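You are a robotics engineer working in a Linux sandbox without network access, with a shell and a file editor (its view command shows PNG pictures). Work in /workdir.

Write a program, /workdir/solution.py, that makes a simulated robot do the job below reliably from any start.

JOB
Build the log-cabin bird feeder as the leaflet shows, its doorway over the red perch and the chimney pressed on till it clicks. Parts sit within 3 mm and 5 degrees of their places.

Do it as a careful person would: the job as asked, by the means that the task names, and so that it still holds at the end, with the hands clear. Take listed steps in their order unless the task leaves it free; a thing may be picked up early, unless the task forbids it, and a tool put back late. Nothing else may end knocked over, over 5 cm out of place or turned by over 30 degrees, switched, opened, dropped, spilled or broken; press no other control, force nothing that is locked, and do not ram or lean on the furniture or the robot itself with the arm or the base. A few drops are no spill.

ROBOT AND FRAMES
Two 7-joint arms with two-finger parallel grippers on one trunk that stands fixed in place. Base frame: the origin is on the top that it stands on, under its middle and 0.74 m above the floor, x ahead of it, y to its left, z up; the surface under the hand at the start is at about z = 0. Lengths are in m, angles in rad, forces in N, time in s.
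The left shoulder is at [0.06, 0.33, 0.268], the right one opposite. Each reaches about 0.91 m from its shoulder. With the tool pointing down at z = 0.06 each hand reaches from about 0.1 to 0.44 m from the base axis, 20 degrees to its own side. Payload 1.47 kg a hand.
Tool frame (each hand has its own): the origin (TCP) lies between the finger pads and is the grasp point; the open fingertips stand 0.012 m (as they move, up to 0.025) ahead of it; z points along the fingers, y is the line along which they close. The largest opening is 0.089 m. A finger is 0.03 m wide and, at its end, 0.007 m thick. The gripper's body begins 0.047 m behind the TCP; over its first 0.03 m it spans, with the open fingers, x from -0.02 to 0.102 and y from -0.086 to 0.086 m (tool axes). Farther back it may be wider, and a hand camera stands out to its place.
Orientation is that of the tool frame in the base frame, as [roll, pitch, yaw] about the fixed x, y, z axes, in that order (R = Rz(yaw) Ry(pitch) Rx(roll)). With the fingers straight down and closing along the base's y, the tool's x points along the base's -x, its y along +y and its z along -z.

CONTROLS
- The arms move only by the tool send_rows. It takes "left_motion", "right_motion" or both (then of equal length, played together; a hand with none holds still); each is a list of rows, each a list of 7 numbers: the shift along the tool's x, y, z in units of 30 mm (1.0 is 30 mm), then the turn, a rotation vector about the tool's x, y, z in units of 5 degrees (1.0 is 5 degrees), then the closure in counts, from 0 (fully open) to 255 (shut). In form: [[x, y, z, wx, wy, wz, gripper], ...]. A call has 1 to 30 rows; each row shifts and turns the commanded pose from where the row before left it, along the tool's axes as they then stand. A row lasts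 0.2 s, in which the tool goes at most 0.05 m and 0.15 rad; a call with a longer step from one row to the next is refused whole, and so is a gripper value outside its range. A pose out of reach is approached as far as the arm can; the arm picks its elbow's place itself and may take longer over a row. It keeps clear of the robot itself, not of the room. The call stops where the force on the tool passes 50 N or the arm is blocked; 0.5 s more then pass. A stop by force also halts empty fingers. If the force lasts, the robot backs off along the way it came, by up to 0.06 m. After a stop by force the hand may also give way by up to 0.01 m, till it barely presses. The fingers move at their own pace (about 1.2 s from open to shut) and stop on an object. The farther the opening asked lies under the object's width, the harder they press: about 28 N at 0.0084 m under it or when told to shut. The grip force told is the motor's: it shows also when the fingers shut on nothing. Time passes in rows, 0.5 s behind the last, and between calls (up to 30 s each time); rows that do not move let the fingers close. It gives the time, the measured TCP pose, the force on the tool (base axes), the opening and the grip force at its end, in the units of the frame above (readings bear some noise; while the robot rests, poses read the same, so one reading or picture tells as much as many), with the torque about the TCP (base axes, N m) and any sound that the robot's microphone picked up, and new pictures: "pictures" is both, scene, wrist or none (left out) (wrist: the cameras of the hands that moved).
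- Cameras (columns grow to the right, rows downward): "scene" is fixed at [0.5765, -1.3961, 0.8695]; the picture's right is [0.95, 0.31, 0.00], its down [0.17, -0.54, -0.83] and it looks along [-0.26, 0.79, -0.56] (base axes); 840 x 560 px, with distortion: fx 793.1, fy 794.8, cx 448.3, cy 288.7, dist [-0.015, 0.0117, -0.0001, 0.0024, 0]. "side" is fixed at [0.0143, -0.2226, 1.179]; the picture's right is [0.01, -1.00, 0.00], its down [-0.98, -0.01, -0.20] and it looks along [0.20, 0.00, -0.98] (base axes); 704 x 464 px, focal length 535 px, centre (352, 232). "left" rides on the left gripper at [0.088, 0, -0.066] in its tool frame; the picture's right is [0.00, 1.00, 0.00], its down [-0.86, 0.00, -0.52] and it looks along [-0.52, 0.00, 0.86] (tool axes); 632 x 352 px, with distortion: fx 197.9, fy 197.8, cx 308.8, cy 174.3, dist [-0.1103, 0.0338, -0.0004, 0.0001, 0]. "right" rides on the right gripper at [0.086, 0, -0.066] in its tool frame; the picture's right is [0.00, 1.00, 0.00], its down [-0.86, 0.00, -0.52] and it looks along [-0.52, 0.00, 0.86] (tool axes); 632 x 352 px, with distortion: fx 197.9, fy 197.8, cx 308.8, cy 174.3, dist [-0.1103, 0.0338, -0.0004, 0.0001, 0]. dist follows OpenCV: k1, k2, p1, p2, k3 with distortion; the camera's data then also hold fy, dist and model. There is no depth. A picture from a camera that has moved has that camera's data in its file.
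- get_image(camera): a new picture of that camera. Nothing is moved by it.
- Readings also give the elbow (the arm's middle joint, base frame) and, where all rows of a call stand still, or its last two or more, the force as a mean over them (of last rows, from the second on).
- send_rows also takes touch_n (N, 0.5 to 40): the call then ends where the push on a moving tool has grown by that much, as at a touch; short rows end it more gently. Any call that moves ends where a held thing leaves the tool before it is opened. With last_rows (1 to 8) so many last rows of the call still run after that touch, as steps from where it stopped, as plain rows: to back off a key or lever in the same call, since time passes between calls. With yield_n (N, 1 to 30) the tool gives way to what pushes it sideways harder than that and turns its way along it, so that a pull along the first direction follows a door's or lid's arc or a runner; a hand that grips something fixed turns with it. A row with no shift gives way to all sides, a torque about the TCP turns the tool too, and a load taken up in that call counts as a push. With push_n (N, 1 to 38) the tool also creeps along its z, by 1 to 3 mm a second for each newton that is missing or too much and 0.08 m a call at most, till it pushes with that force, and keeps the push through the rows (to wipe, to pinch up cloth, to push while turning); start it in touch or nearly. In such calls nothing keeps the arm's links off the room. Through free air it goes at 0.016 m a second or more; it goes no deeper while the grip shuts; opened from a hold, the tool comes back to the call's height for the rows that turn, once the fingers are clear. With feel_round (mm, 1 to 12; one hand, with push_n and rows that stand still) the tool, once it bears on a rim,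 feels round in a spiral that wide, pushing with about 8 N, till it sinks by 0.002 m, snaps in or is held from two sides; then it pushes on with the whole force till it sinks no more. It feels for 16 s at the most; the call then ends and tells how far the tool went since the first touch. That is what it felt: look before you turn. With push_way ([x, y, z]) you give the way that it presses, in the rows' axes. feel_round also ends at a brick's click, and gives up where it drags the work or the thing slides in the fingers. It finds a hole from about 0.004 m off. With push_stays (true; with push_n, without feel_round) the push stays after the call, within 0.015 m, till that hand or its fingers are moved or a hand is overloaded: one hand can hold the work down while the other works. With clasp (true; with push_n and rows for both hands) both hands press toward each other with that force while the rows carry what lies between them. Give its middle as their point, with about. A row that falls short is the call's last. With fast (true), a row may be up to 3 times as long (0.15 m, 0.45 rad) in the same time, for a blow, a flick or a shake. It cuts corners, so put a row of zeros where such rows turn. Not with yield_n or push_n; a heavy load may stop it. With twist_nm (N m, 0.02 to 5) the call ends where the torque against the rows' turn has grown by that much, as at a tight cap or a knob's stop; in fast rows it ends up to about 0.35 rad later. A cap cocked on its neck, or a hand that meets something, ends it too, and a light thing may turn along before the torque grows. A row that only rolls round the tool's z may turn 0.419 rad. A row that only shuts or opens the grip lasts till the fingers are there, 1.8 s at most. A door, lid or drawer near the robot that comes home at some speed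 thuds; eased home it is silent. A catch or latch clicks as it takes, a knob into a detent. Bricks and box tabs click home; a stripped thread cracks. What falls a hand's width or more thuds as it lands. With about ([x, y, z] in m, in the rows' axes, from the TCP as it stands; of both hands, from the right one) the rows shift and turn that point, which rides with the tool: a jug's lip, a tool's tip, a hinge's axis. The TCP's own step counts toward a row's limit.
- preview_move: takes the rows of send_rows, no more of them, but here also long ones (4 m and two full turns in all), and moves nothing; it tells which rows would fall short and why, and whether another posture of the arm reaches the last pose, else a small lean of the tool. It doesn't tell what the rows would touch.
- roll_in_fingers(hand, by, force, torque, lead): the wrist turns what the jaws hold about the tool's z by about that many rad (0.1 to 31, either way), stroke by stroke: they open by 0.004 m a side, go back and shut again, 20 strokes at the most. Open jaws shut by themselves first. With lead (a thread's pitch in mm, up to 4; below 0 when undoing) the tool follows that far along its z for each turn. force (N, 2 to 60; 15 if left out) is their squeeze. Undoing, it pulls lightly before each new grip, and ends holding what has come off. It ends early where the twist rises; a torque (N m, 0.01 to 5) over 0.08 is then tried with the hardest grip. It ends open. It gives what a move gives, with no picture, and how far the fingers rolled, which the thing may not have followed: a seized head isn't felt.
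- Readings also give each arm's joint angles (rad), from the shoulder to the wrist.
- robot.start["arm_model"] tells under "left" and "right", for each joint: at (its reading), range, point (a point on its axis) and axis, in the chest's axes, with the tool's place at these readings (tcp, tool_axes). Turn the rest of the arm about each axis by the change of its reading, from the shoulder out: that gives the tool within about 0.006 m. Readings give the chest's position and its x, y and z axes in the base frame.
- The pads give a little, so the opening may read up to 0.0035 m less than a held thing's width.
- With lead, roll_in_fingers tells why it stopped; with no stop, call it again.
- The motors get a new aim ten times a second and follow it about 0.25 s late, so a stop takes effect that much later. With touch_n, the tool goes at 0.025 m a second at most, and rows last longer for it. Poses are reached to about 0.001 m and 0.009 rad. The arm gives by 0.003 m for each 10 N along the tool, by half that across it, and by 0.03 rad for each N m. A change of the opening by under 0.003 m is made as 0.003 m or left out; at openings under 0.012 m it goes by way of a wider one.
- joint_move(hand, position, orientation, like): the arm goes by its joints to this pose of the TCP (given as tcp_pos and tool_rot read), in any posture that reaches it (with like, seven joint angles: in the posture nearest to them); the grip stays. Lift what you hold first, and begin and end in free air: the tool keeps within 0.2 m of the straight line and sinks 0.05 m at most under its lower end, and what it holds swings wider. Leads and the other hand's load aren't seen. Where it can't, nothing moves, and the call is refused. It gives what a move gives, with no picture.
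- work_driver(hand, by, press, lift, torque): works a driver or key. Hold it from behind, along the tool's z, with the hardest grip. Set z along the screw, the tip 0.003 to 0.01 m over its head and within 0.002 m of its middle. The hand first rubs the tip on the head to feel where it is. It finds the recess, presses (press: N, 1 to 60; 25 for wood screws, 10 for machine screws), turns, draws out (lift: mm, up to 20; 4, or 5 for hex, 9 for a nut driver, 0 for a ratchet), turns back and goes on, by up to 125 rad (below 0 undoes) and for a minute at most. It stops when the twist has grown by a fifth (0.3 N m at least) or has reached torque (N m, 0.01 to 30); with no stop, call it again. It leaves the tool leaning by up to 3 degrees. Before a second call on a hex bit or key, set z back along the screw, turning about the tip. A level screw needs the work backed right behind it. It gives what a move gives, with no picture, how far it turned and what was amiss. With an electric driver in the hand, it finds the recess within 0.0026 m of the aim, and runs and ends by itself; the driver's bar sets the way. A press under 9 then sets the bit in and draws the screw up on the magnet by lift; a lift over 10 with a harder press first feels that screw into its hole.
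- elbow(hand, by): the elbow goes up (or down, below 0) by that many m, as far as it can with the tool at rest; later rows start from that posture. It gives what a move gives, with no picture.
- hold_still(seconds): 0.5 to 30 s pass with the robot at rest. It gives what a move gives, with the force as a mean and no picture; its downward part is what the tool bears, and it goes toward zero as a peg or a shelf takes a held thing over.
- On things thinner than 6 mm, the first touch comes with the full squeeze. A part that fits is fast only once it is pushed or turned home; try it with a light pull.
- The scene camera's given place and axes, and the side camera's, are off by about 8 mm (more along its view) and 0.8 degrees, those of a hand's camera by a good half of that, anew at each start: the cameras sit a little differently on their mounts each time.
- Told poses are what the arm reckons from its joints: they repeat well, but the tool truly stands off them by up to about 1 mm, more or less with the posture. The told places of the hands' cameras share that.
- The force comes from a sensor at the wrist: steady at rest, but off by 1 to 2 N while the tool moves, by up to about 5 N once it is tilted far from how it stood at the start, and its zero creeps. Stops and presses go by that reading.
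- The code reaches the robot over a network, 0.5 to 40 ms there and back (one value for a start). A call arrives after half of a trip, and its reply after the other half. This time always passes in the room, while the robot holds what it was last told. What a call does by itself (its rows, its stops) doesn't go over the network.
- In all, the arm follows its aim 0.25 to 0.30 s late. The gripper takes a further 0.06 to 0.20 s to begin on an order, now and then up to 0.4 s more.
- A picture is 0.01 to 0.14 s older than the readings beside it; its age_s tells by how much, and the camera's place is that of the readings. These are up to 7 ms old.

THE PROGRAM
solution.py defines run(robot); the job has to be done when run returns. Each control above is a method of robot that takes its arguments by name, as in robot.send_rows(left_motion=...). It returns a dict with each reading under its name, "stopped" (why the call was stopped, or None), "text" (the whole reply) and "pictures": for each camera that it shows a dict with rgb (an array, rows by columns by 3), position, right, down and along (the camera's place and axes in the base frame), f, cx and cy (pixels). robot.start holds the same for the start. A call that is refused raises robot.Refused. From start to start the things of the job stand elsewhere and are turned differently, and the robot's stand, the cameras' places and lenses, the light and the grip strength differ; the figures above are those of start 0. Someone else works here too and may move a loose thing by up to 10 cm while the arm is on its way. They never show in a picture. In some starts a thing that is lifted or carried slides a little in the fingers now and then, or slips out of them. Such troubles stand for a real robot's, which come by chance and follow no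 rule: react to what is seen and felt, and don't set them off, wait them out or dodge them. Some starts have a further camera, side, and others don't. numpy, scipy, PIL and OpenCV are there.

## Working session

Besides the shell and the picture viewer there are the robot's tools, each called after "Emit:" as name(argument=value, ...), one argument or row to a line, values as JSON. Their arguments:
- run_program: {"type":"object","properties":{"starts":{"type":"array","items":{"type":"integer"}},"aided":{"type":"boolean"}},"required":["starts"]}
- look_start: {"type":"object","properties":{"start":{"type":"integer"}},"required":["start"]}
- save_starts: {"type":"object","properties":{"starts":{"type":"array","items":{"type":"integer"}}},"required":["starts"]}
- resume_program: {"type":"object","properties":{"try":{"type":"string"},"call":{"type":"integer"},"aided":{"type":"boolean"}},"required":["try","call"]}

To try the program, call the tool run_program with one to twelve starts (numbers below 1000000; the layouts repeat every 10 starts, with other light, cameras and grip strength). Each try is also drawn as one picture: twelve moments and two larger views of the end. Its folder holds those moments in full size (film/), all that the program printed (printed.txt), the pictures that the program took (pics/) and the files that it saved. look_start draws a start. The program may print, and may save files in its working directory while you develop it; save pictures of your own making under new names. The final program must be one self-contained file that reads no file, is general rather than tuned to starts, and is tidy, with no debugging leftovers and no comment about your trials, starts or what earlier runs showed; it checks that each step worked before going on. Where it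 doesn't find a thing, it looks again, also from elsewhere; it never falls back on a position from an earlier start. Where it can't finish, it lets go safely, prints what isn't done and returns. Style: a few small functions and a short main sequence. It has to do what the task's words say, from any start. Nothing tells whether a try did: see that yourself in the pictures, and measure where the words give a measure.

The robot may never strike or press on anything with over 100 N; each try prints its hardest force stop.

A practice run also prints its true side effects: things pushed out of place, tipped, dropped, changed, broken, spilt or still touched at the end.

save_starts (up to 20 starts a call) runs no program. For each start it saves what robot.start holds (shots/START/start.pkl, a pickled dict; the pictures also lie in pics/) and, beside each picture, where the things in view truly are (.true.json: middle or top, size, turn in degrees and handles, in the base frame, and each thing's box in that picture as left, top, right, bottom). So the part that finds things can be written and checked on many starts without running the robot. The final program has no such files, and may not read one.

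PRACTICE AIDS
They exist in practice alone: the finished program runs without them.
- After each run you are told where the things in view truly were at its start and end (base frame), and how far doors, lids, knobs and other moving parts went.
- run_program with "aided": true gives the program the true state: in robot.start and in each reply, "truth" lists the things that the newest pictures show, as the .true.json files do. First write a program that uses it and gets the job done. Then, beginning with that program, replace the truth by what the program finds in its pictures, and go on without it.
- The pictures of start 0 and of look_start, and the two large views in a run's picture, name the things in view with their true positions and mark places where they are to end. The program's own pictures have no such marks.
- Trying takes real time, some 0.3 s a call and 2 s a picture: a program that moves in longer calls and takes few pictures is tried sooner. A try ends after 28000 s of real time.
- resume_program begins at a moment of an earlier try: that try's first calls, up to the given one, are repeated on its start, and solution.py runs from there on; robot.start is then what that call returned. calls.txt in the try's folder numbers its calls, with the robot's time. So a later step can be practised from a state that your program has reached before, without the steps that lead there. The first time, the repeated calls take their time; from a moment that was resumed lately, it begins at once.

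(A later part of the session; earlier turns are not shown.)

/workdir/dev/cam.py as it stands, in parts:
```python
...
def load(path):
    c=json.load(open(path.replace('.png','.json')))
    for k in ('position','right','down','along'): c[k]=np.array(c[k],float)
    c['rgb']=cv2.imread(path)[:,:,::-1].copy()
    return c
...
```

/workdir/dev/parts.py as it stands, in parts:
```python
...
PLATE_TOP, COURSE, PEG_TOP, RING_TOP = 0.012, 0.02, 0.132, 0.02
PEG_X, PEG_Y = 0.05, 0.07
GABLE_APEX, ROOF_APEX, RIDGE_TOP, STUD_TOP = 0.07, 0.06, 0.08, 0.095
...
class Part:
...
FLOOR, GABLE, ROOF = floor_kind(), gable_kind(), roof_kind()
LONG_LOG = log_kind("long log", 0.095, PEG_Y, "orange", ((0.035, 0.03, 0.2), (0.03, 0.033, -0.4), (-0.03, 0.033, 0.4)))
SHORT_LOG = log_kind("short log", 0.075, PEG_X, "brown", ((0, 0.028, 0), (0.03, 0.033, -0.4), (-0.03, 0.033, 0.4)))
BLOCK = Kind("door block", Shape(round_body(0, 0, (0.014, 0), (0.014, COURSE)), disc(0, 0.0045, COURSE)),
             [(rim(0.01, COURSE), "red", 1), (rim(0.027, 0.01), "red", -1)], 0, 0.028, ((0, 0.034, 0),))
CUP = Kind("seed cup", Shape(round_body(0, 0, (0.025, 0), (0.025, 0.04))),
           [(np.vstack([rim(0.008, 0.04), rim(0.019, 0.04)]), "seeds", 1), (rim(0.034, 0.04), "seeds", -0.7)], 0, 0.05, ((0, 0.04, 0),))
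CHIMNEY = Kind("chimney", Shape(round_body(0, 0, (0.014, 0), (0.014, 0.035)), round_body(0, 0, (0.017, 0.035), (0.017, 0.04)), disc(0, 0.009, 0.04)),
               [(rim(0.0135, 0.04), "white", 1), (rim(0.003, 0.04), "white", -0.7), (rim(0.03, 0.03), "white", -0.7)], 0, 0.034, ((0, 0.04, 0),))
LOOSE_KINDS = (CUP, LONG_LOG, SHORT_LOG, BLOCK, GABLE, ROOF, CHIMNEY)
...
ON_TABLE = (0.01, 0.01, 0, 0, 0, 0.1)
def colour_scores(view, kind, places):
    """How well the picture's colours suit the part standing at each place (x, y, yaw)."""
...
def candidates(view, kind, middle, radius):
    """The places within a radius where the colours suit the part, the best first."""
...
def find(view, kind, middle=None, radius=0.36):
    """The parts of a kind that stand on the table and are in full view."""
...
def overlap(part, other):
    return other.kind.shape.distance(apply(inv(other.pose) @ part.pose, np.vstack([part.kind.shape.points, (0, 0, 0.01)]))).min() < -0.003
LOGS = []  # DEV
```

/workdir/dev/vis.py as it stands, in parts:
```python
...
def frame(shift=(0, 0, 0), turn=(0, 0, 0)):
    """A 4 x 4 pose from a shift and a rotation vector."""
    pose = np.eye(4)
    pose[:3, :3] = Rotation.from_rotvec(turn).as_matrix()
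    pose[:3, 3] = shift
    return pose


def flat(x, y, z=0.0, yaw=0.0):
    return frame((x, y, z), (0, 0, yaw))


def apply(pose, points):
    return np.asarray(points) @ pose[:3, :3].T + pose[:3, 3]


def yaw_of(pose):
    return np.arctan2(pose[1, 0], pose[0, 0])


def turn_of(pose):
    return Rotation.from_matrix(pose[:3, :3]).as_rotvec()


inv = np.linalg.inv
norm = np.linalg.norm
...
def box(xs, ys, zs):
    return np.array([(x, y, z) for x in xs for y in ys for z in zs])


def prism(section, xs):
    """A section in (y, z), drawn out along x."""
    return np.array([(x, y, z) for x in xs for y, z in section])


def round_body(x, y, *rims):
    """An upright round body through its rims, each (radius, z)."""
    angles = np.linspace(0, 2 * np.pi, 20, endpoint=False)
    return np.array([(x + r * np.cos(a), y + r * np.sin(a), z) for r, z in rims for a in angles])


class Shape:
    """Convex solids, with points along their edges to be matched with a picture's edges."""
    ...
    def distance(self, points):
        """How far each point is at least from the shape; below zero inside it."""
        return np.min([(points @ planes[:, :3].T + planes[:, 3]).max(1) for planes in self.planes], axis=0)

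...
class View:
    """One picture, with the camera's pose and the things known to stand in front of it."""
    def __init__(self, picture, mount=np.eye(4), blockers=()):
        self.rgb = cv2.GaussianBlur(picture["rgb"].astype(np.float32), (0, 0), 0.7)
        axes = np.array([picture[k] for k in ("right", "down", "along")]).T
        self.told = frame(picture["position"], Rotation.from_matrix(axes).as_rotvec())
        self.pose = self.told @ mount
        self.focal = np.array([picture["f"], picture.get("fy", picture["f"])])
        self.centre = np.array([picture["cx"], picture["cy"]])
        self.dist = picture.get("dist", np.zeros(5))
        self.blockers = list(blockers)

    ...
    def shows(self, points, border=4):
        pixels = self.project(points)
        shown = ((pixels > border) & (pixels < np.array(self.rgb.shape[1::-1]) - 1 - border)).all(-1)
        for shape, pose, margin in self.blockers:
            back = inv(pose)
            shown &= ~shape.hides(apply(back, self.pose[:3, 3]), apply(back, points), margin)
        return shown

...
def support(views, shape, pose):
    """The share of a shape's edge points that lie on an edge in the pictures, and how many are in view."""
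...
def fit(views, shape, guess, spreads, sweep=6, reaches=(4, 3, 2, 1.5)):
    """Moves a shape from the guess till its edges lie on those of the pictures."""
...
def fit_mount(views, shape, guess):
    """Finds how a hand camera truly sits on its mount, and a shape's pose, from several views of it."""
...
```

```bash
cd /workdir; cat shots/0/*.true.json | head -c 3500; echo; ls runs/007_start0 runs/007_start0/pics | head -40; cat runs/007_start0/calls.txt | head -8; cat dev/lay.py; python3 dev/lay.py | head -80
```

```text
runs/007_start0:
calls.txt
film
film.png
log.pkl
pics
printed.txt
solution.py

runs/007_start0/pics:
000_left.json
000_left.png
000_right.json
000_right.png
000_scene.json
000_scene.png
000_side.json
000_side.png
004_left.json
004_left.png
006_left.json
006_left.png
008_left.json
008_left.png
011_left.json
011_left.png
013_left.json
013_left.png
015_left.json
015_left.png
018_left.json
018_left.png
022_right.json
022_right.png
024_right.json
024_right.png
027_right.json
027_right.png
029_right.json
029_right.png
1 3.4 s send_rows
2 7.0 s send_rows
3 7.0 s get_image
4 8.7 s send_rows
5 8.7 s get_image
6 10.9 s send_rows
7 10.9 s get_image
8 12.3 s send_rows
import json,glob,pickle,sys
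for s in range(20):
    th={}
    for f in glob.glob(f'shots/{s}/pics/*.true.json'):
        for t in json.load(open(f))['things']:
            th[(t['name'],tuple(t['centre']))]=t
    d=pickle.load(open(f'shots/{s}/start.pkl','rb'))
    if s<10 or s in (10,11):
      print(s,'L',d['left_tcp_pos'],d['left_tool_rot'][2],'R',d['right_tcp_pos'],d['right_tool_rot'][2], list(d['pictures']))
      print('   ','; '.join(f"{k[0].split()[-1][:4] if 'log' not in k[0] else k[0][:1].upper()} {int(k[1][0]*1000)},{int(k[1][1]*1000)},{int(t['yaw'])}" for k,t in sorted(th.items())))
    print(s, set((t['name'],tuple(t['size'])) for t in th.values()) if s in (0,5,13) else len(th))
0 L [0.4597, -0.0531, 0.2535] 3.141 R [0.0793, -0.7303, 0.3133] -3.142 ['scene', 'right', 'left', 'side']
    bloc 199,208,-84; bloc 256,221,-97; chim 497,172,-170; gabl 383,-661,-90; gabl 460,-722,-75; roof 379,-496,-88; L 250,-108,5; L 251,7,-2; L 270,124,2; L 273,-49,-2; L 273,59,6; cup 331,218,-71; S 159,-650,-101; S 166,-480,-108; S 234,-679,-92; S 244,-483,-83
0 {('feeder chimney', (0.034, 0.034, 0.04)), ('door block', (0.028, 0.028, 0.02)), ('seed cup', (0.05, 0.05, 0.04)), ('feeder gable', (0.02, 0.15, 0.07)), ('long log', (0.19, 0.024, 0.02)), ('short log', (0.15, 0.024, 0.02)), ('feeder roof', (0.21, 0.184, 0.095))}
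1 L [0.4602, -0.0465, 0.221] -3.142 R [0.0679, -0.7304, 0.3046] 3.14 ['scene', 'right', 'left', 'side']
    bloc 104,132,-87; bloc 281,214,-106; chim 348,184,-170; gabl 386,-651,-88; gabl 392,-721,-99; roof 387,-499,-87; L 209,6,1; L 276,63,7; L 277,131,-1; L 294,-41,-2; L 315,-96,0; cup 436,99,-102; S 83,-563,-122; S 175,-457,-91; S 181,-676,-99; S 260,-482,-90
1 16
2 L [0.4623, -0.019, 0.2493] -3.142 R [0.0683, -0.7304, 0.2579] 3.141 ['scene', 'right', 'left', 'side']
    bloc 73,153,-59; bloc 241,210,-88; chim 510,52,-156; gabl 377,-653,-88; gabl 396,-732,-69; roof 393,-503,-96; L 259,9,1; L 272,63,-2; L 282,115,0; L 288,-53,4; L 290,-112,-6; cup 329,175,-103; S 104,-665,-104; S 141,-458,-116; S 229,-689,-63; S 233,-487,-86
2 16
3 L [0.5099, -0.0322, 0.2668] 3.141 R [0.0686, -0.7302, 0.2922] 3.142 ['scene', 'right', 'left', 'side']
    bloc 192,214,-71; bloc 274,201,-81; chim 505,51,-166; gabl 365,-654,-86; gabl 402,-712,-98; roof 400,-509,-94; L 261,124,-5; L 292,13,3; L 295,-107,8; L 296,68,0; L 302,-44,2; cup 341,222,-82; S 155,-634,-108; S 162,-464,-74; S 234,-465,-87; S 239,-654,-95
3 16
4 L [0.4621, -0.0225, 0.2798] 3.14 R [0.1862, -0.7101, 0.3062] 3.14 ['scene', 'right', 'left', 'side']
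    bloc 161,186,-129; bloc 295,174,-78; chim 353,229,-152; gabl 445,-644,-96; gabl 467,-725,-114; roof 394,-500,-93; L 213,109,-6; L 258,-47,-1; L 266,-114,2; L 269,54,2; L 282,5,0; cup 447,109,-117; S 108,-665,-59; S 159,-477,-64; S 228,-673,-93; S 239,-488,-89
4 16
5 L [0.4628, -0.0039, 0.3504] 3.141 R [0.081, -0.7303, 0.2502] -3.142 ['scene', 'right', 'left', 'side']
    bloc 157,87,-65; bloc 253,224,-104; chim 524,131,158; gabl 359,-659,-90; gabl 434,-726,-82; roof 415,-517,-89; L 224,-106,-6; L 282,5,0; L 289,-45,3; L 290,62,-7; L 303,124,0; cup 333,187,-89; S 153,-446,-105; S 164,-663,-80; S 230,-666,-89; S 260,-468,-96
5 {('feeder chimney', (0.034, 0.034, 0.04)), ('door block', (0.028, 0.028, 0.02)), ('seed cup', (0.05, 0.05, 0.04)), ('feeder gable', (0.02, 0.15, 0.07)), ('long log', (0.19, 0.024, 0.02)), ('short log', (0.15, 0.024, 0.02)), ('feeder roof', (0.21, 0.184, 0.095))}
6 L [0.4588, -0.0565, 0.2593] 3.138 R [0.3748, -0.498, 0.3511] -3.142 ['scene', 'right', 'left', 'side']
    bloc 93,69,-117; bloc 272,182,-96; chim 326,120,170; gabl 377,-715,-103; gabl 405,-653,-85; roof 410,-498,-90; L 190,120,-2; L 240,-46,5; L 256,-108,6; L 282,60,0; L 309,15,3; cup 340,213,-76; S 160,-472,-96; S 162,-661,-76; S 241,-704,-88; S 274,-473,-92
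6 16
7 L [0.3853, -0.0685, 0.3441] -3.142 R [0.1854, -0.71, 0.3486] 3.138 ['scene', 'right', 'left', 'side']
    bloc 122,65,-87; bloc 182,209,-63; chim 448,134,-176; gabl 441,-658,-95; gabl 463,-710,-91; roof 387,-516,-92; L 206,6,-4; L 245,-107,8; L 260,61,2; L 272,-43,1; L 289,121,2; cup 338,200,-76; S 125,-606,-104; S 154,-435,-80; S 215,-488,-97; S 236,-666,-108
7 16
8 L [0.46, -0.0519, 0.2204] -3.141 R [0.0812, -0.7296, 0.2999] 3.138 ['scene', 'right', 'left', 'side']
    bloc 164,200,-110; bloc 263,211,-82; chim 493,190,171; gabl 410,-719,-79; gabl 418,-656,-95; roof 376,-516,-88; L 268,15,-1; L 280,63,-1; L 292,-47,3; L 308,-97,-2; L 333,120,-6; cup 325,202,-92; S 96,-603,-122; S 162,-416,-103; S 200,-677,-84; S 238,-479,-84
8 16
9 L [0.5002, -0.0185, 0.247] -3.14 R [0.0678, -0.7307, 0.351] -3.142 ['scene', 'right', 'left', 'side']
    bloc 86,93,-114; bloc 237,191,-85; chim 501,192,167; gabl 367,-653,-91; gabl 451,-708,-80; roof 391,-513,-89; L 249,67,-1; L 272,16,-1; L 290,-43,3; L 298,115,1; L 327,-104,-3; cup 440,90,-83; S 156,-488,-62; S 176,-678,-66; S 251,-472,-105; S 252,-654,-92
9 16
10 L [0.3898, -0.0371, 0.2942] -3.141 R [0.0791, -0.7298, 0.3109] 3.141 ['scene', 'right', 'left', 'side']
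    bloc 199,208,-84; bloc 256,221,-97; chim 497,172,-170; gabl 383,-661,-90; gabl 460,-722,-75; roof 379,-496,-88; L 250,-108,5; L 251,7,-2; L 270,124,2; L 273,-49,-2; L 273,59,6; cup 331,218,-71; S 159,-650,-101; S 166,-480,-108; S 234,-679,-92; S 244,-483,-83
10 16
11 L [0.4611, -0.0404, 0.2211] 3.142 R [0.0683, -0.7301, 0.3507] 3.142 ['scene', 'right', 'left', 'side']
    bloc 104,132,-87; bloc 281,214,-106; chim 348,184,-170; gabl 386,-651,-88; gabl 392,-721,-99; roof 387,-500,-87; L 209,6,1; L 276,63,7; L 277,131,-1; L 294,-41,-2; L 315,-96,0; cup 436,98,-102; S 83,-563,-122; S 175,-457,-91; S 181,-676,-99; S 259,-482,-90
11 16
12 16
13 {('feeder chimney', (0.034, 0.034, 0.04)), ('door block', (0.028, 0.028, 0.02)), ('seed cup', (0.05, 0.05, 0.04)), ('feeder gable', (0.02, 0.15, 0.07)), ('long log', (0.19, 0.024, 0.02)), ('short log', (0.15, 0.024, 0.02)), ('feeder roof', (0.21, 0.184, 0.095))}
14 16
15 16
16 16
17 16
18 16
19 16cat: 'shots/0/*.true.json': No such file or directory
```

View /workdir/start0/pics/000_scene.png

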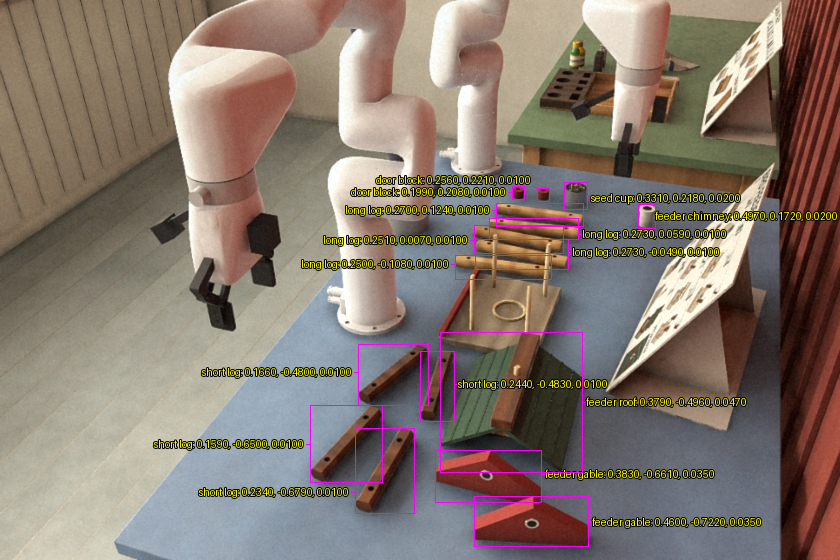

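```bash
cd /workdir; df -h . | tail -1; python3 -c "
import pickle
d=pickle.load(open('shots/0/start.pkl','rb'))
print([j['range'] for j in d['arm_model']['left']['joints']] if 'joints' in d['arm_model']['left'] else d['arm_model']['left'])
"; cat dev/mont.py; ls runs/007_start4/pics | tr '\n' ' '; python3 dev/mont.py v/a.png 2 1 runs/007_start4/pics/022_right.png runs/007_start4/pics/024_right.png runs/007_start4/pics/027_right.png runs/007_start4/pics/000_right.png
```

```text
/dev/vda        252G  1.6G   80G   2% /
{'at': [0.69412, 0.2693, 0.08116, 1.62822, -0.02374, 1.24477, -2.3623], 'range': [[-3.05433, 3.05433], [-2.02458, 2.05949], [-3.05433, 3.05433], [-0.05236, 3.15905], [-3.05433, 3.05433], [-1.65806, 3.10669], [-3.05433, 3.05433]], 'point': [[0.06, 0.33, 0.0], [0.06, 0.33, 0.0], [0.1199, 0.2801, 0.2825], [0.156, 0.2446, 0.2686], [0.4056, 0.0003, 0.2323], [0.4056, 0.0003, 0.2323], [0.4597, -0.0531, 0.1353]], 'axis': [[0.0, 0.0, -1.0], [0.6397, 0.7686, 0.0], [-0.2045, 0.1702, -0.964], [0.6977, 0.7161, -0.0216], [-0.6737, 0.6661, 0.3201], [0.7033, 0.7109, 0.0009], [-0.0008, -0.0004, 1.0]], 'slides': [False, False, False, False, False, False, False], 'tcp': [0.4598, -0.0531, -0.0145], 'tool_axes': [[-1.0, 0.0007, -0.0008], [0.0007, 1.0, 0.0004], [0.0008, 0.0004, -1.0]]}
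import sys, cv2, numpy as np
def mont(files, cols, out, scale=1.0, labels=None):
    ims=[cv2.imread(f) if isinstance(f,str) else f for f in files]
    ims=[cv2.resize(i,None,fx=scale,fy=scale,interpolation=cv2.INTER_AREA if scale<1 else cv2.INTER_CUBIC) for i in ims]
    h=max(i.shape[0] for i in ims); w=max(i.shape[1] for i in ims)
    rows=(len(ims)+cols-1)//cols
    M=np.zeros((rows*h,cols*w,3),np.uint8)
    for k,i in enumerate(ims):
        r,c=divmod(k,cols); M[r*h:r*h+i.shape[0],c*w:c*w+i.shape[1]]=i
        t=labels[k] if labels else (files[k][-28:] if isinstance(files[k],str) else '')
        cv2.putText(M,t,(c*w+3,r*h+14),0,0.45,(0,255,255),1)
    cv2.imwrite(out,M)
if __name__=='__main__':
    mont(sys.argv[4:],int(sys.argv[2]),sys.argv[1],float(sys.argv[3]))
000_left.json 000_left.png 000_right.json 000_right.png 000_scene.json 000_scene.png 000_side.json 000_side.png 004_left.json 004_left.png 006_left.json 006_left.png 008_left.json 008_left.png 011_left.json 011_left.png 013_left.json 013_left.png 015_left.json 015_left.png 018_left.json 018_left.png 022_right.json 022_right.png 024_right.json 024_right.png 026_right.json 026_right.png 029_right.json 029_right.png 031_right.json 031_right.png 034_right.json 034_right.png [ WARN:0@0.019] global loadsave.cpp:275 findDecoder imread_('runs/007_start4/pics/027_right.png'): can't open/read file: check file path/integrity
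Traceback (most recent call last):
  File "/workdir/dev/mont.py", line 14, in <module>
    mont(sys.argv[4:],int(sys.argv[2]),sys.argv[1],float(sys.argv[3]))
    ~~~~^^^^^^^^^^^^^^^^^^^^^^^^^^^^^^^^^^^^^^^^^^^^^^^^^^^^^^^^^^^^^^
  File "/workdir/dev/mont.py", line 4, in mont
    ims=[cv2.resize(i,None,fx=scale,fy=scale,interpolation=cv2.INTER_AREA if scale<1 else cv2.INTER_CUBIC) for i in ims]
         ~~~~~~~~~~^^^^^^^^^^^^^^^^^^^^^^^^^^^^^^^^^^^^^^^^^^^^^^^^^^^^^^^^^^^^^^^^^^^^^^^^^^^^^^^^^^^^^^^
cv2.error: OpenCV(4.12.0) /io/opencv/modules/imgproc/src/resize.cpp:4208: error: (-215:Assertion failed) !ssize.empty() in function 'resize'
```

View /workdir/v/a.png

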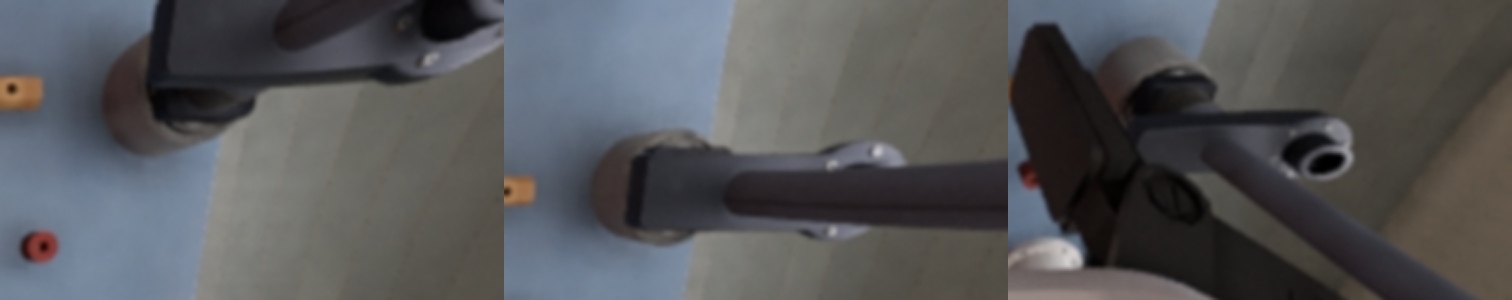

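```bash
cd /workdir; python3 dev/mont.py v/a.png 2 1 runs/007_start4/pics/022_right.png runs/007_start4/pics/034_right.png
```

```text
(no output)
```

View /workdir/v/a.png

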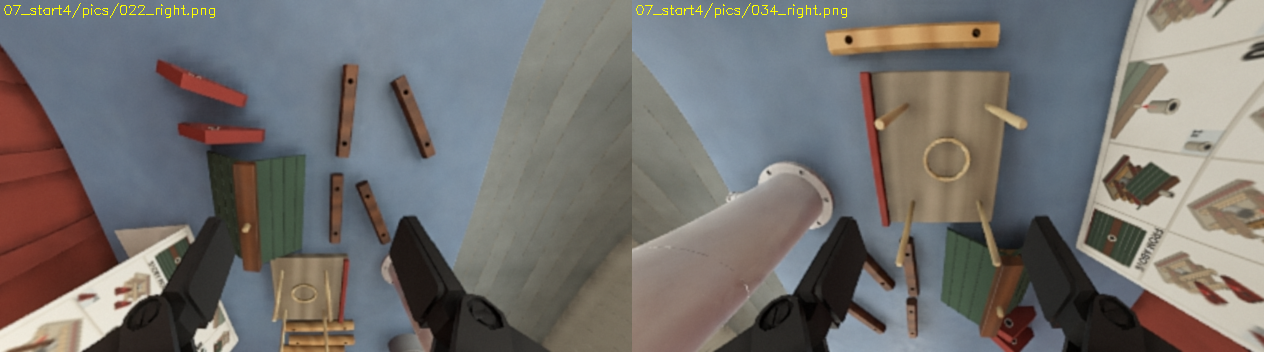

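```bash
cd /workdir; cat > dev/arm.py <<'EOF'
from parts import *  # DEV


# ---------------------------------------------------------------- the arms

OPEN = 0.0888
SHOULDERS = {"left": (0.06, 0.33), "right": (0.06, -0.33)}


class Trouble(Exception):
    """Something that keeps a step from being finished."""


def tool(x, y, z, heading, tilt=0.0, lean=0.0):
    """A tool pose with the fingers down and the camera side toward heading, raised by tilt."""
    return frame((x, y, z), Rotation.from_euler("ZYX", (heading, -tilt, np.pi + lean)).as_rotvec())


def raised(pose, by):
    return flat(0, 0, by) @ pose


def wrapped(angle):
    return (angle + np.pi) % (2 * np.pi) - np.pi


@lru_cache
def hand_shape(gap):
    """The gripper with its camera, in the tool's frame."""
    swing = np.arcsin((gap / 2 - 0.009) / 0.055)
    inner, tip = gap / 2, 0.055 * np.cos(swing) - 0.03
    finger = ((inner, tip), (inner + 0.007, tip), (inner + 0.013, tip - 0.013), (inner + 0.013, tip - 0.04), (inner, tip - 0.04))
    links = ((inner, tip - 0.04), (inner + 0.016, tip - 0.035), (inner + 0.049, tip - 0.062), (0.05, -0.075), (0.014, -0.055))
    jaws = [prism([(side * y, z) for y, z in section], (-0.016, 0.016)) for section in (finger, links) for side in (-1, 1)]
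    body = np.vstack([box((-0.024, 0.024), (-0.04, 0.04), [-0.047]), box((-0.033, 0.033), (-0.05, 0.05), (-0.09, -0.2))])
    camera = np.array([(x, y, z) for x, z in ((0.073, -0.074), (0.102, -0.06), (0.11, -0.08), (0.085, -0.09)) for y in (-0.022, 0.022)])
    return Shape(*jaws, body, camera, box((-0.051, -0.03), (-0.016, 0.016), (-0.113, -0.079)), spacing=0.006)


class Arm:
    def __init__(self, robot, side):
        self.robot, self.side, self.reply = robot, side, robot.start
        self.shoulder = np.array(SHOULDERS[side])
        self.aim, self.closure, self.mount = self.pose, 0, np.eye(4)

    def read(self, name):
        return self.reply[f"{self.side}_{name}"]

    @property
    def pose(self):
        return frame(self.read("tcp_pos"), Rotation.from_euler("xyz", self.read("tool_rot")).as_rotvec())

    @property
    def gap(self):
        return self.read("finger_gap")

    def angles(self, pose):
        """The arguments of tool() for a pose, with the heading that winds the wrist least."""
        outward = np.arctan2(*(pose[:2, 3] - self.shoulder)[::-1])
        heading = outward + wrapped(yaw_of(pose) - outward)
        return np.array([*pose[:3, 3], heading, np.arcsin(pose[2, 0]), np.arctan2(-pose[2, 1], -pose[2, 2])])

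    def route(self, start, end, step):
        """Poses a step apart on the straight way, which bends round the shoulder where it comes near."""
        a, b = self.angles(start), self.angles(end)
        keep = min(0.25, norm(a[:2] - self.shoulder), norm(b[:2] - self.shoulder))
        way = np.linspace(a, b, 200)
        out = way[:, :2] - self.shoulder
        way[:, :2] = self.shoulder + out * np.maximum(1, keep / norm(out, axis=1))[:, None]
        change = np.diff(way, axis=0)
        gone = np.cumsum([0, *np.maximum(norm(change[:, :3], axis=1), norm(change[:, 3:], axis=1) / 3) + 1e-12])
        marks = np.linspace(0, gone[-1], int(np.ceil(gone[-1] / step)) + 1)[1:]
        return [tool(*(np.interp(mark, gone, column) for column in way.T)) for mark in marks]

    def rows(self, poses, step):
        way = [self.aim]
        for pose in poses:
            way += self.route(way[-1], pose, step)
        moves = [inv(a) @ b for a, b in zip(way, way[1:])]
        return [[*map(float, move[:3, 3] / 0.03), *map(float, turn_of(move) / np.radians(5)), self.closure] for move in moves]

    def send(self, rows, **options):
        self.reply = self.robot.send_rows(**{f"{self.side}_motion": rows}, **options)
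        TRACE("send", self, len(rows), options)  # DEV

    def move(self, *poses, step=0.04, **options):
        """Goes through the poses; tells whether it got to the last one."""
        rows = self.rows(poses, step)
        for first in range(0, len(rows), 30):
            self.send(rows[first:first + 30], **options)
            if self.reply["stopped"]:
                self.aim = self.pose
                return False
        off = inv(poses[-1]) @ self.pose
        TRACE("off", self, off)  # DEV
        arrived = norm(off[:3, 3]) < 0.004 and norm(turn_of(off)) < 0.04
        self.aim = poses[-1] @ frame(0.4 * off[:3, 3], 0.4 * turn_of(off)) if arrived else self.pose
        return arrived

    def reaches(self, *poses):
        wrists = [norm(apply(pose, (0, 0, -0.247))[:2] - self.shoulder) for pose in poses]
        windings = [wrapped(yaw_of(pose) - np.arctan2(*(pose[:2, 3] - self.shoulder)[::-1])) for pose in poses]
        if min(wrists) < 0.2 or max(np.abs(windings)) > 2.8:
            return False
        return self.robot.preview_move(**{f"{self.side}_motion": self.rows(poses, 0.12)})["every row is in reach"]

    def set_gap(self, gap):
        self.closure = int(round(255 * (1 - min(gap, OPEN) / OPEN)))
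        self.send([[0] * 6 + [self.closure]])

    def look(self, parts=()):
        """A picture from the hand's camera, in which the hand and these parts may hide things."""
        picture = self.robot.get_image(camera=self.side)["pictures"][self.side]
        blockers = [(hand_shape(round(self.gap, 3)), self.pose, 0.003)] + [(part.kind.shape, part.pose, 0.002) for part in parts]
        TRACE("look", self, parts)  # DEV
        return View(picture, self.mount, blockers[:])
EOF
cat > dev/job.py <<'EOF'
from arm import *  # DEV


# ---------------------------------------------------------------- the job

def course(number):
    return PLATE_TOP + number * COURSE


ROOF_SEAT = course(5) + GABLE_APEX - ROOF_APEX
STEPS = (  # the leaflet's order: part, hand, and its seat in the floor's frame
    (CUP, "left", flat(0, 0, PLATE_TOP)),
    *((LONG_LOG, "left", flat(x, 0, course(0), np.pi / 2)) for x in (-PEG_X, PEG_X)),
    *((SHORT_LOG, "right", flat(0, y, course(1))) for y in (PEG_Y, -PEG_Y)),
    *((BLOCK, "left", flat(-PEG_X, y, course(2))) for y in (-PEG_Y, PEG_Y)),
    (LONG_LOG, "left", flat(PEG_X, 0, course(2), np.pi / 2)),
    *((SHORT_LOG, "right", flat(0, y, course(3))) for y in (PEG_Y, -PEG_Y)),
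    *((LONG_LOG, "left", flat(x, 0, course(4), np.pi / 2)) for x in (-PEG_X, PEG_X)),
    *((GABLE, "right", flat(0, y, course(5))) for y in (PEG_Y, -PEG_Y)),
    (ROOF, "right", flat(0, 0, ROOF_SEAT, np.pi / 2)),
    (CHIMNEY, "left", flat(0, 0, ROOF_SEAT + RIDGE_TOP)),
)
BUILDING_HEADING = {"left": -np.pi / 2, "right": -0.6}
PARKED = {"left": tool(0.3, 0.2, 0.28, -np.pi / 2), "right": tool(0.2, -0.65, 0.28, -np.pi / 2)}
LOOKOUTS = {
    "left": [tool(x, y, 0.28, -np.pi / 2, 0.3) for x, y in ((0.27, 0.2), (0.27, 0.05), (0.3, -0.15), (0.38, 0.25), (0.2, -0.05))],
    "right": [tool(x, y, 0.28, -np.pi / 2, 0.2) for x, y in ((0.29, -0.62), (0.29, -0.47), (0.3, -0.25), (0.15, -0.65), (0.4, -0.68))],
}
ROUND_THE_FLOOR = ((-0.04, -0.035, -np.pi / 2, 0.2), (0.05, -0.035, -np.pi / 2, 0.2), (0, -0.07, 0, 0), (0, 0.07, 0, 0), (0, 0.02, 1.27, 0.1))
ROBOT_BODY = Shape(round_body(0, 0, (0.047, 0), (0.047, 0.07)), box((-0.1, 0.07), (-0.03, 0.03), (0.06, 0.11)),
                   *(round_body(x, y, (0.065, 0), (0.065, 0.3)) for x, y in SHOULDERS.values()), spacing=0.02)
FINGER_ROOM = 0.012


def turned_alike(kind, pose):
    """The poses in which a part stands just the same."""
    return [pose @ flat(0, 0, 0, yaw) for yaw in np.arange(0, 2 * np.pi - 0.01, kind.period or np.pi / 8)]


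def clearance(shape, pose, others):
    """About how near a shape comes to the others, each a (shape, pose); below zero where they meet."""
    nearest = 0.1
    for other, place in others:
        if norm(place[:2, 3] - pose[:2, 3]) < 0.3 or other is ROBOT_BODY:
            between = inv(place) @ pose
            nearest = min(nearest, other.distance(apply(between, shape.points)).min(),
                          shape.distance(apply(inv(between), other.points)).min())
    return nearest


class Bench:
    """The arms, and what is known about the things on the table."""

    def __init__(self, robot):
        self.arms = {side: Arm(robot, side) for side in SHOULDERS}
        self.floor, self.loose, self.seated = None, [], []
        self.load, self.hold = None, None  # the kind of part in the hand, and its pose in the tool's frame

    @property
    def building(self):
        if self.floor is None:
            return []
        return [Part(FLOOR, self.floor)] + [Part(kind, self.floor @ seat) for kind, seat in self.seated]

    def hand_room(self, pose, gap, but=None):
        """How much room the hand has at a pose and on the way up from it."""
        others = [(ROBOT_BODY, np.eye(4))] + [(part.kind.shape, part.pose) for part in self.loose + self.building if part is not but]
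        return min(clearance(hand_shape(gap), raised(pose, by), others) for by in (0, 0.02))

    def above(self, pose, room=0.025):
        """The pose over this one in which the hand and its load pass over everything."""
        top = max([PEG_TOP] + [apply(part.pose, part.kind.shape.points)[:, 2].max() for part in self.building])
        points = [(0, 0, 0.025)] if self.load is None else apply(self.hold, self.load.shape.points)
        return raised(pose, max(0, top + room - apply(pose, points)[:, 2].min()))

    def travel(self, arm, pose):
        return arm.move(self.above(arm.aim), self.above(pose), pose)

    def use(self, side):
        """Parks the other arm, and gives this one."""
        for arm in self.arms.values():
            if arm.side != side and norm(arm.pose[:3, 3] - PARKED[arm.side][:3, 3]) > 0.01:
                self.travel(arm, PARKED[arm.side])
        return self.arms[side]

    def note(self, view, middle=None, radius=0.36):
        """Brings the list of loose parts up to date with a view."""
        seen = [part for kind in LOOSE_KINDS for part in find(view, kind, middle, radius)]
        seen = [part for part in seen if not any(overlap(part, other) for other in self.building)]
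        self.loose = seen + [old for old in self.loose if not is_gone(view, old) and not any(overlap(old, new) for new in seen)]
        TRACE("seen", seen, self.loose)  # DEV
        return seen


def is_gone(view, part):
    shown = view.shows(apply(part.pose, part.kind.shape.points)).mean()
    return shown > 0.75 and colour_scores(view, part.kind, [(*part.pose[:2, 3], yaw_of(part.pose))])[0] < 0.35


def find_floor(bench):
    arm = bench.use("left")
    for lookout in LOOKOUTS["left"][2:] + LOOKOUTS["left"][:2]:
        bench.travel(arm, lookout)
        view = arm.look()
        for guess in candidates(view, FLOOR, view.pose[:2, 3], 0.36):
            bench.floor = fit([view], FLOOR.shape, guess, ON_TABLE, sweep=4)
            return
    raise Trouble("the feeder's floor was not found")


def calibrate(bench, arm):
    """Measures the floor's pose and the hand camera's mount from views all round."""
    for _ in range(2):
        views = []
        for x, y, heading, tilt in ROUND_THE_FLOOR:
            bench.travel(arm, flat(*bench.floor[:2, 3]) @ tool(x, y, 0.19, heading, tilt))
            views.append(arm.look())
        arm.mount, bench.floor = fit_mount(views, FLOOR.shape, bench.floor)
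        TRACE("mount", arm, bench.floor, support(views, FLOOR.shape, bench.floor))  # DEV
        if support(views, FLOOR.shape, bench.floor)[0] > 0.55:
            return
    raise Trouble("the feeder's floor could not be measured")


def survey(bench, arm, kinds):
    """Looks over the arm's side of the table till it knows of all those parts."""
    for count, lookout in enumerate(LOOKOUTS[arm.side]):
        bench.travel(arm, lookout)
        bench.note(arm.look(bench.building))
        if count and all(sum(part.kind is kind for part in bench.loose) >= kinds.count(kind) for kind in kinds):
            return


def choose_grasp(bench, arm, kind, seat):
    """The part to take next and how to hold it: if possible, in a way that also suits the seat."""
    gap, options = kind.width + FINGER_ROOM, []
    for rank, (shift, height, tilt) in enumerate(kind.grasps):
        hold = inv(tool(shift, 0, height, 0, tilt))
        suits = bench.hand_room(seat @ inv(hold), gap) > 0.001 or rank == 0
        for part in (part for part in bench.loose if part.kind is kind):
            for pose in turned_alike(kind, part.pose):
                grasp = pose @ inv(hold)
                room = bench.hand_room(grasp, gap, but=part)
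                cost = (norm(pose[:2, 3] - bench.floor[:2, 3]) + 0.3 * rank + 0.05 * abs(wrapped(yaw_of(grasp) + 1.0))
                        + 100 * max(0, 0.006 - room) + 2 * (not suits))
                if room > -0.002:
                    options.append((cost, part, grasp, hold, suits))
    for cost, part, grasp, hold, suits in sorted(options, key=lambda option: option[0]):
        if arm.reaches(bench.above(grasp), grasp):
            TRACE("grasp", part, grasp, cost, suits, bench.hand_room(grasp, gap, but=part), bench.hand_room(seat @ inv(hold), gap))  # DEV
            return part, grasp, hold, suits
    raise Trouble(f"no {kind.name} is in reach")


def lower(arm, pose, force=4):
    """Lowers the tool gently to a pose; tells how far above it a touch ended that."""
    arm.move(pose, step=0.005, touch_n=force)
    return arm.pose[2, 3] - pose[2, 3]


def take(bench, arm, kind, seat):
    """Picks up a part of that kind."""
    for _ in range(6):
        if not any(part.kind is kind for part in bench.loose):
            survey(bench, arm, [kind])
        part, grasp, hold, suits = choose_grasp(bench, arm, kind, seat)
        bench.travel(arm, bench.above(grasp))
        seen = bench.note(arm.look(bench.building), part.pose[:2, 3], 0.16)
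        same = [new for new in seen if new.kind is kind and norm(new.pose[:2, 3] - part.pose[:2, 3]) < 0.008]
        if not same:
            continue
        pose = min(turned_alike(kind, same[0].pose), key=lambda pose: abs(wrapped(yaw_of(pose) - yaw_of(grasp))))
        grasp = pose @ inv(hold)
        arm.set_gap(kind.width + FINGER_ROOM)
        arm.move(bench.above(grasp), raised(grasp, 0.07))
        if lower(arm, grasp) < 0.003:
            arm.set_gap(0)
            if abs(arm.gap - kind.width) < 0.005:
                bench.loose.remove(same[0])
                bench.load, bench.hold = kind, inv(arm.pose) @ pose
                return suits
        arm.set_gap(kind.width + FINGER_ROOM)
        arm.move(bench.above(arm.aim))
    raise Trouble(f"the {kind.name} could not be picked up")


def measure(bench, arm):
    """Measures, in one picture, how the load lies in the fingers and where the floor is."""
    view = arm.look()
    kind = bench.load
    pose = fit([view], kind.shape, arm.pose @ bench.hold, (0.006, 0.001, 0.004, 0.02, 0.06, 0.02 * bool(kind.period)), sweep=8)
    TRACE("hold", kind, inv(arm.pose @ bench.hold) @ pose, support([view], kind.shape, pose), pose)  # DEV
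    bench.hold = inv(arm.pose) @ pose
    view.blockers += [(part.kind.shape, part.pose, 0.002) for part in bench.building[1:] + [Part(kind, pose)]]
    floor = fit([view], FLOOR.shape, bench.floor, (0.002, 0.002, 0.0005, 0, 0, 0.01), sweep=0)
    TRACE("floor", inv(bench.floor) @ floor, support([view], FLOOR.shape, floor))  # DEV


def put(bench, arm, seat):
    """Seats the load."""
    def goal():
        return bench.floor @ seat @ inv(bench.hold)

    kind = bench.load
    bench.travel(arm, bench.above(goal()))
    for _ in range(3):
        measure(bench, arm)
        arm.move(bench.above(goal(), 0.008))
        if lower(arm, raised(goal(), -0.003)) < 0.006:
            break
        TRACE("miss", arm.pose[2, 3] - goal()[2, 3])  # DEV
        arm.look()  # DEV
        arm.move(bench.above(arm.aim))
    else:
        raise Trouble(f"the {kind.name} would not go home")
    TRACE("seated", inv(bench.floor @ seat) @ arm.pose @ bench.hold)  # DEV
    if kind is CHIMNEY:  # DEV
        arm.look()  # DEV
        arm.send([[0] * 6 + [255]] * 20, push_n=36)  # DEV
        arm.aim = arm.pose  # DEV
    arm.set_gap(kind.width + 0.008)
    bench.load = None
    bench.seated.append((kind, seat))
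    arm.move(raised(bench.above(arm.aim), 0.01))
    view = arm.look(bench.building[:-1])
    pose = fit([view], kind.shape, bench.floor @ seat, (0.003, 0.003, 0.003, 0.03, 0.03, 0.03 * bool(kind.period)), sweep=3)
    TRACE("check", kind, inv(bench.floor @ seat) @ pose, support([view], kind.shape, pose))  # DEV


def run(robot):
    bench = Bench(robot)
    try:
        find_floor(bench)
        for side in ("left", "right"):
            calibrate(bench, bench.use(side))
            survey(bench, bench.arms[side], [kind for kind, hand, _ in STEPS if hand == side])
        for kind, side, seat in STEPS:
            arm = bench.use(side)
            seat = min(turned_alike(kind, seat), key=lambda pose: abs(wrapped(yaw_of(bench.floor @ pose) - BUILDING_HEADING[side])))
            TRACE("step", kind, seat)  # DEV
            if not take(bench, arm, kind, bench.floor @ seat):
                raise Trouble("needs a regrasp")
            put(bench, arm, seat)
        bench.use(None)
    except Trouble as trouble:
        print("Not done:", trouble)
EOF
cat > dev/trace.py <<'EOF'


import pickle as _pickle, time as _time, traceback as _tb
_EVENTS, _LINES, _N = [], [], [0]
def _mm(pose):
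    return f"{np.round(pose[:3,3]*1000,1).tolist()} {np.round(np.degrees(turn_of(pose)),1).tolist()}"
def _pp(p):
    return f"{p.kind.name}({p.pose[0,3]*1000:.0f},{p.pose[1,3]*1000:.0f},{p.pose[2,3]*1000:.0f},{np.degrees(yaw_of(p.pose)):.0f})"
def _fmt(a):
    if isinstance(a, np.ndarray) and a.shape == (4, 4): return _mm(a)
    if isinstance(a, Part): return _pp(a)
    if isinstance(a, Kind): return a.name
    if isinstance(a, Arm): return a.side
    if isinstance(a, (list, tuple)): return "[" + " ".join(_fmt(x) for x in a) + "]"
    if isinstance(a, (float, np.floating)): return f"{a:.4f}"
    return str(a)
def TRACE(tag, *a):
    if tag == "send":
        arm, n, opt = a; r = arm.reply
        snd = [f"{k}={v}" for k, v in r.items() if "sound" in k and v]
        _LINES.append(f"  {r['time']:.1f} {arm.side[0]} n{n} {opt or ''} p{np.round(arm.angles(arm.pose),4).tolist()} F{arm.read('wrist_force')} T{arm.read('torque')} gap {arm.gap} {arm.read('grasp_force')} {r['stopped'] or ''} {snd or ''}")
        _EVENTS.append(("text", r["text"], [k for k in r]))
    elif tag == "off":
        _LINES[-1] += " off " + _mm(a[1])
    elif tag == "look":
        arm = a[0]
        _EVENTS.append(("look", dict(side=arm.side, pose=arm.pose, gap=arm.gap, mount=arm.mount, n=_N[0], parts=[(p.kind.name, p.pose) for p in a[1]])))
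        _LINES.append(f"  look#{_N[0]} {arm.side}"); _N[0] += 1
    elif tag == "mount":
        _LINES.append(f"mount {a[0].side} {_mm(a[0].mount)} floor {_mm(a[1])} {_fmt(a[2])}")
        _EVENTS.append(("mount", a[0].side, a[0].mount, a[1]))
    elif tag == "seen":
        _LINES.append(f"  seen {_fmt(a[0])} n={len(a[1])}")
    else:
        _LINES.append(("" if tag == "step" else " ") + tag + " " + " ".join(_fmt(x) for x in a))
        _EVENTS.append((tag, _N[0] - 1, [x.name if isinstance(x, Kind) else (x.kind.name, x.pose) if isinstance(x, Part) else x for x in a if not isinstance(x, (Arm, list))]))
_run = run
def run(robot):
    t = _time.process_time()
    try:
        _run(robot)
    except Exception:
        _LINES.append(_tb.format_exc()); print(_tb.format_exc()[-600:])
    open("log.txt", "w").write("\n".join(_LINES) + "\n")
    _pickle.dump(_EVENTS, open("events.pkl", "wb"))
    print("cpu", round(_time.process_time() - t), "looks", _N[0])
EOF
cat > dev/build.py <<'EOF'
import sys,re
dev='final' not in sys.argv
out=[]
for f in ('vis','parts','arm','job'):
    for line in open(f'/workdir/dev/{f}.py'):
        if '# DEV' in line and (not dev or ' import *' in line or 'LOGS' in line): continue
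        out.append(line)
s=''.join(out)
if dev: s+=open('/workdir/dev/trace.py').read()
open('/workdir/solution.py','w').write(s)
compile(s,'solution.py','exec'); print(len(s.splitlines()),'lines', 'dev' if dev else 'final')
EOF
cat >> dev/parts.py <<'EOF'
def TRACE(*a): pass  # DEV LOGS
EOF
python3 - <<'EOF'
import re
p='/workdir/dev/parts.py'; s=open(p).read()
s=s.replace('((0.035, 0.03, 0.2), (0.03, 0.033, -0.4), (-0.03, 0.033, 0.4)))','((0.035, 0.03, 0.2), (0, 0.028, 0), (0.03, 0.033, -0.4)))')
s=s.replace('((0, 0.028, 0), (0.03, 0.033, -0.4), (-0.03, 0.033, 0.4)))','((0, 0.028, 0), (0.005, 0.031, -0.2), (0.01, 0.033, -0.4), (0.04, 0.033, -0.4)))')
open(p,'w').write(s)
EOF
python3 dev/build.py && python3 -c "
import time;t=time.time()
import solution;print(time.time()-t)"
```

```text
817 lines dev
0.40168333053588867
```

Emit:
run_program(
  starts=[0],
)

```text
start 0: the program ran to its end; ended at 8 s after 3 calls; force stops 0; side effects: none; picture: runs/008_start0/film.png
truly, at the start (base frame, m): long log middle [0.25, -0.108, 0.01], turned 5.0 degrees; long log middle [0.273, -0.049, 0.01], turned -2.0 degrees; long log middle [0.251, 0.007, 0.01], turned -2.0 degrees; long log middle [0.273, 0.059, 0.01], turned 6.0 degrees; long log middle [0.27, 0.124, 0.01], turned 2.0 degrees; short log middle [0.166, -0.48, 0.01], turned -108.0 degrees; short log middle [0.244, -0.483, 0.01], turned -83.0 degrees; short log middle [0.159, -0.65, 0.01], turned -101.0 degrees; short log middle [0.234, -0.679, 0.01], turned -92.0 degrees; door block middle [0.199, 0.208, 0.01], turned -84.0 degrees; feeder gable middle [0.383, -0.661, 0.035], turned -90.0 degrees; door block middle [0.256, 0.221, 0.01], turned -97.0 degrees; feeder gable middle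 [0.46, -0.722, 0.035], turned -75.0 degrees; seed cup middle [0.331, 0.218, 0.02], turned -71.0 degrees; feeder roof middle [0.379, -0.496, 0.047], turned -88.0 degrees; feeder chimney middle [0.497, 0.172, 0.02], turned -170.0 degrees
truly, at the end (base frame, m): long log middle [0.25, -0.108, 0.01], turned 5.0 degrees; long log middle [0.273, -0.049, 0.01], turned -2.0 degrees; long log middle [0.251, 0.007, 0.01], turned -2.0 degrees; long log middle [0.273, 0.059, 0.01], turned 6.0 degrees; long log middle [0.27, 0.124, 0.01], turned 2.0 degrees; short log middle [0.166, -0.48, 0.01], turned -108.0 degrees; short log middle [0.244, -0.483, 0.01], turned -83.0 degrees; short log middle [0.159, -0.65, 0.01], turned -101.0 degrees; short log middle [0.234, -0.679, 0.01], turned -92.0 degrees; door block middle [0.199, 0.208, 0.01], turned -84.0 degrees; feeder gable middle [0.383, -0.661, 0.035], turned -90.0 degrees; door block middle [0.256, 0.221, 0.01], turned -97.0 degrees; feeder gable middle [0.46, -0.722, 0.035], turned -75.0 degrees; seed cup middle [0.331, 0.218, 0.02], turned -71.0 degrees; feeder roof middle [0.379, -0.496, 0.047], turned -88.0 degrees; feeder chimney middle [0.497, 0.172, 0.02], turned -170.0 degrees
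    result = _quantile(arr,
                       quantiles=q,
    ...<2 lines>...
                       out=out,
                       weights=wgt)
    slices_having_nans = np.isnan(arr[-1, ...])
                                  ~~~^^^^^^^^^
IndexError: index -1 is out of bounds for axis 0 with size 0

cpu 0 looks 1
```

```bash
cd /workdir; python3 - <<'EOF'
p='/workdir/dev/arm.py'; s=open(p).read()
a=s.index('@lru_cache\ndef hand_shape'); b=s.index('class Arm:')
s=s[:a]+'''def jaws(gap):
    """The fingers and their links, as solids in the tool's frame."""
    inner = gap / 2
    tip = 0.055 * np.cos(np.arcsin((inner - 0.009) / 0.055)) - 0.03
    finger = ((inner, tip), (inner + 0.007, tip), (inner + 0.013, tip - 0.013), (inner + 0.013, tip - 0.04), (inner, tip - 0.04))
    links = ((inner, tip - 0.04), (inner + 0.016, tip - 0.035), (inner + 0.049, tip - 0.062), (0.05, -0.075), (0.014, -0.055))
    return [prism([(side * y, z) for y, z in section], (-0.016, 0.016)) for section in (finger, links) for side in (-1, 1)]


@lru_cache
def hand_shape(gap):
    """The whole gripper with its camera."""
    body = np.vstack([box((-0.024, 0.024), (-0.04, 0.04), [-0.047]), box((-0.033, 0.033), (-0.05, 0.05), (-0.09, -0.2))])
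    camera = np.array([(x, y, z) for x, z in ((0.073, -0.074), (0.102, -0.06), (0.11, -0.08), (0.085, -0.09)) for y in (-0.022, 0.022)])
    return Shape(*jaws(gap), body, camera, box((-0.051, -0.03), (-0.016, 0.016), (-0.113, -0.079)), spacing=0.006)


'''+s[b:]
s=s.replace('[(hand_shape(round(self.gap, 3)), self.pose, 0.003)]','[(Shape(*jaws(self.gap), spacing=1), self.pose, 0.003)]').replace('blockers[:])','blockers)')
open(p,'w').write(s)
p='/workdir/dev/trace.py'; s=open(p).read()
s=s.replace("print(_tb.format_exc()[-600:])","print(_tb.format_exc()[-200:])")
open(p,'w').write(s)
EOF
python3 dev/build.py
```

```text
821 lines dev
```

Emit:
run_program(
  starts=[0],
)

```text
start 0: the program ran to its end; ended at 65 s after 48 calls; force stops 0; side effects: none; picture: runs/009_start0/film.png
truly, at the start (base frame, m): long log middle [0.25, -0.108, 0.01], turned 5.0 degrees; long log middle [0.273, -0.049, 0.01], turned -2.0 degrees; long log middle [0.251, 0.007, 0.01], turned -2.0 degrees; long log middle [0.273, 0.059, 0.01], turned 6.0 degrees; long log middle [0.27, 0.124, 0.01], turned 2.0 degrees; short log middle [0.166, -0.48, 0.01], turned -108.0 degrees; short log middle [0.244, -0.483, 0.01], turned -83.0 degrees; short log middle [0.159, -0.65, 0.01], turned -101.0 degrees; short log middle [0.234, -0.679, 0.01], turned -92.0 degrees; door block middle [0.199, 0.208, 0.01], turned -84.0 degrees; feeder gable middle [0.383, -0.661, 0.035], turned -90.0 degrees; door block middle [0.256, 0.221, 0.01], turned -97.0 degrees; feeder gable middle [0.46, -0.722, 0.035], turned -75.0 degrees; seed cup middle [0.331, 0.218, 0.02], turned -71.0 degrees; feeder roof middle [0.379, -0.496, 0.047], turned -88.0 degrees; feeder chimney middle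 [0.497, 0.172, 0.02], turned -170.0 degrees
truly, at the end (base frame, m): long log middle [0.25, -0.108, 0.01], turned 5.0 degrees; long log middle [0.273, -0.049, 0.01], turned -2.0 degrees; long log middle [0.251, 0.007, 0.01], turned -2.0 degrees; long log middle [0.273, 0.059, 0.01], turned 6.0 degrees; long log middle [0.27, 0.124, 0.01], turned 2.0 degrees; short log middle [0.166, -0.48, 0.01], turned -108.0 degrees; short log middle [0.244, -0.483, 0.01], turned -83.0 degrees; short log middle [0.159, -0.65, 0.01], turned -101.0 degrees; short log middle [0.234, -0.679, 0.01], turned -92.0 degrees; door block middle [0.199, 0.208, 0.01], turned -84.0 degrees; feeder gable middle [0.383, -0.661, 0.035], turned -90.0 degrees; door block middle [0.256, 0.221, 0.01], turned -97.0 degrees; feeder gable middle [0.46, -0.722, 0.035], turned -75.0 degrees; seed cup middle [0.331, 0.218, 0.02], turned -71.0 degrees; feeder roof middle [0.379, -0.496, 0.047], turned -88.0 degrees; feeder chimney middle [0.497, 0.172, 0.02], turned -170.0 degrees
Not done: no seed cup is in reach
cpu 12 looks 15
```

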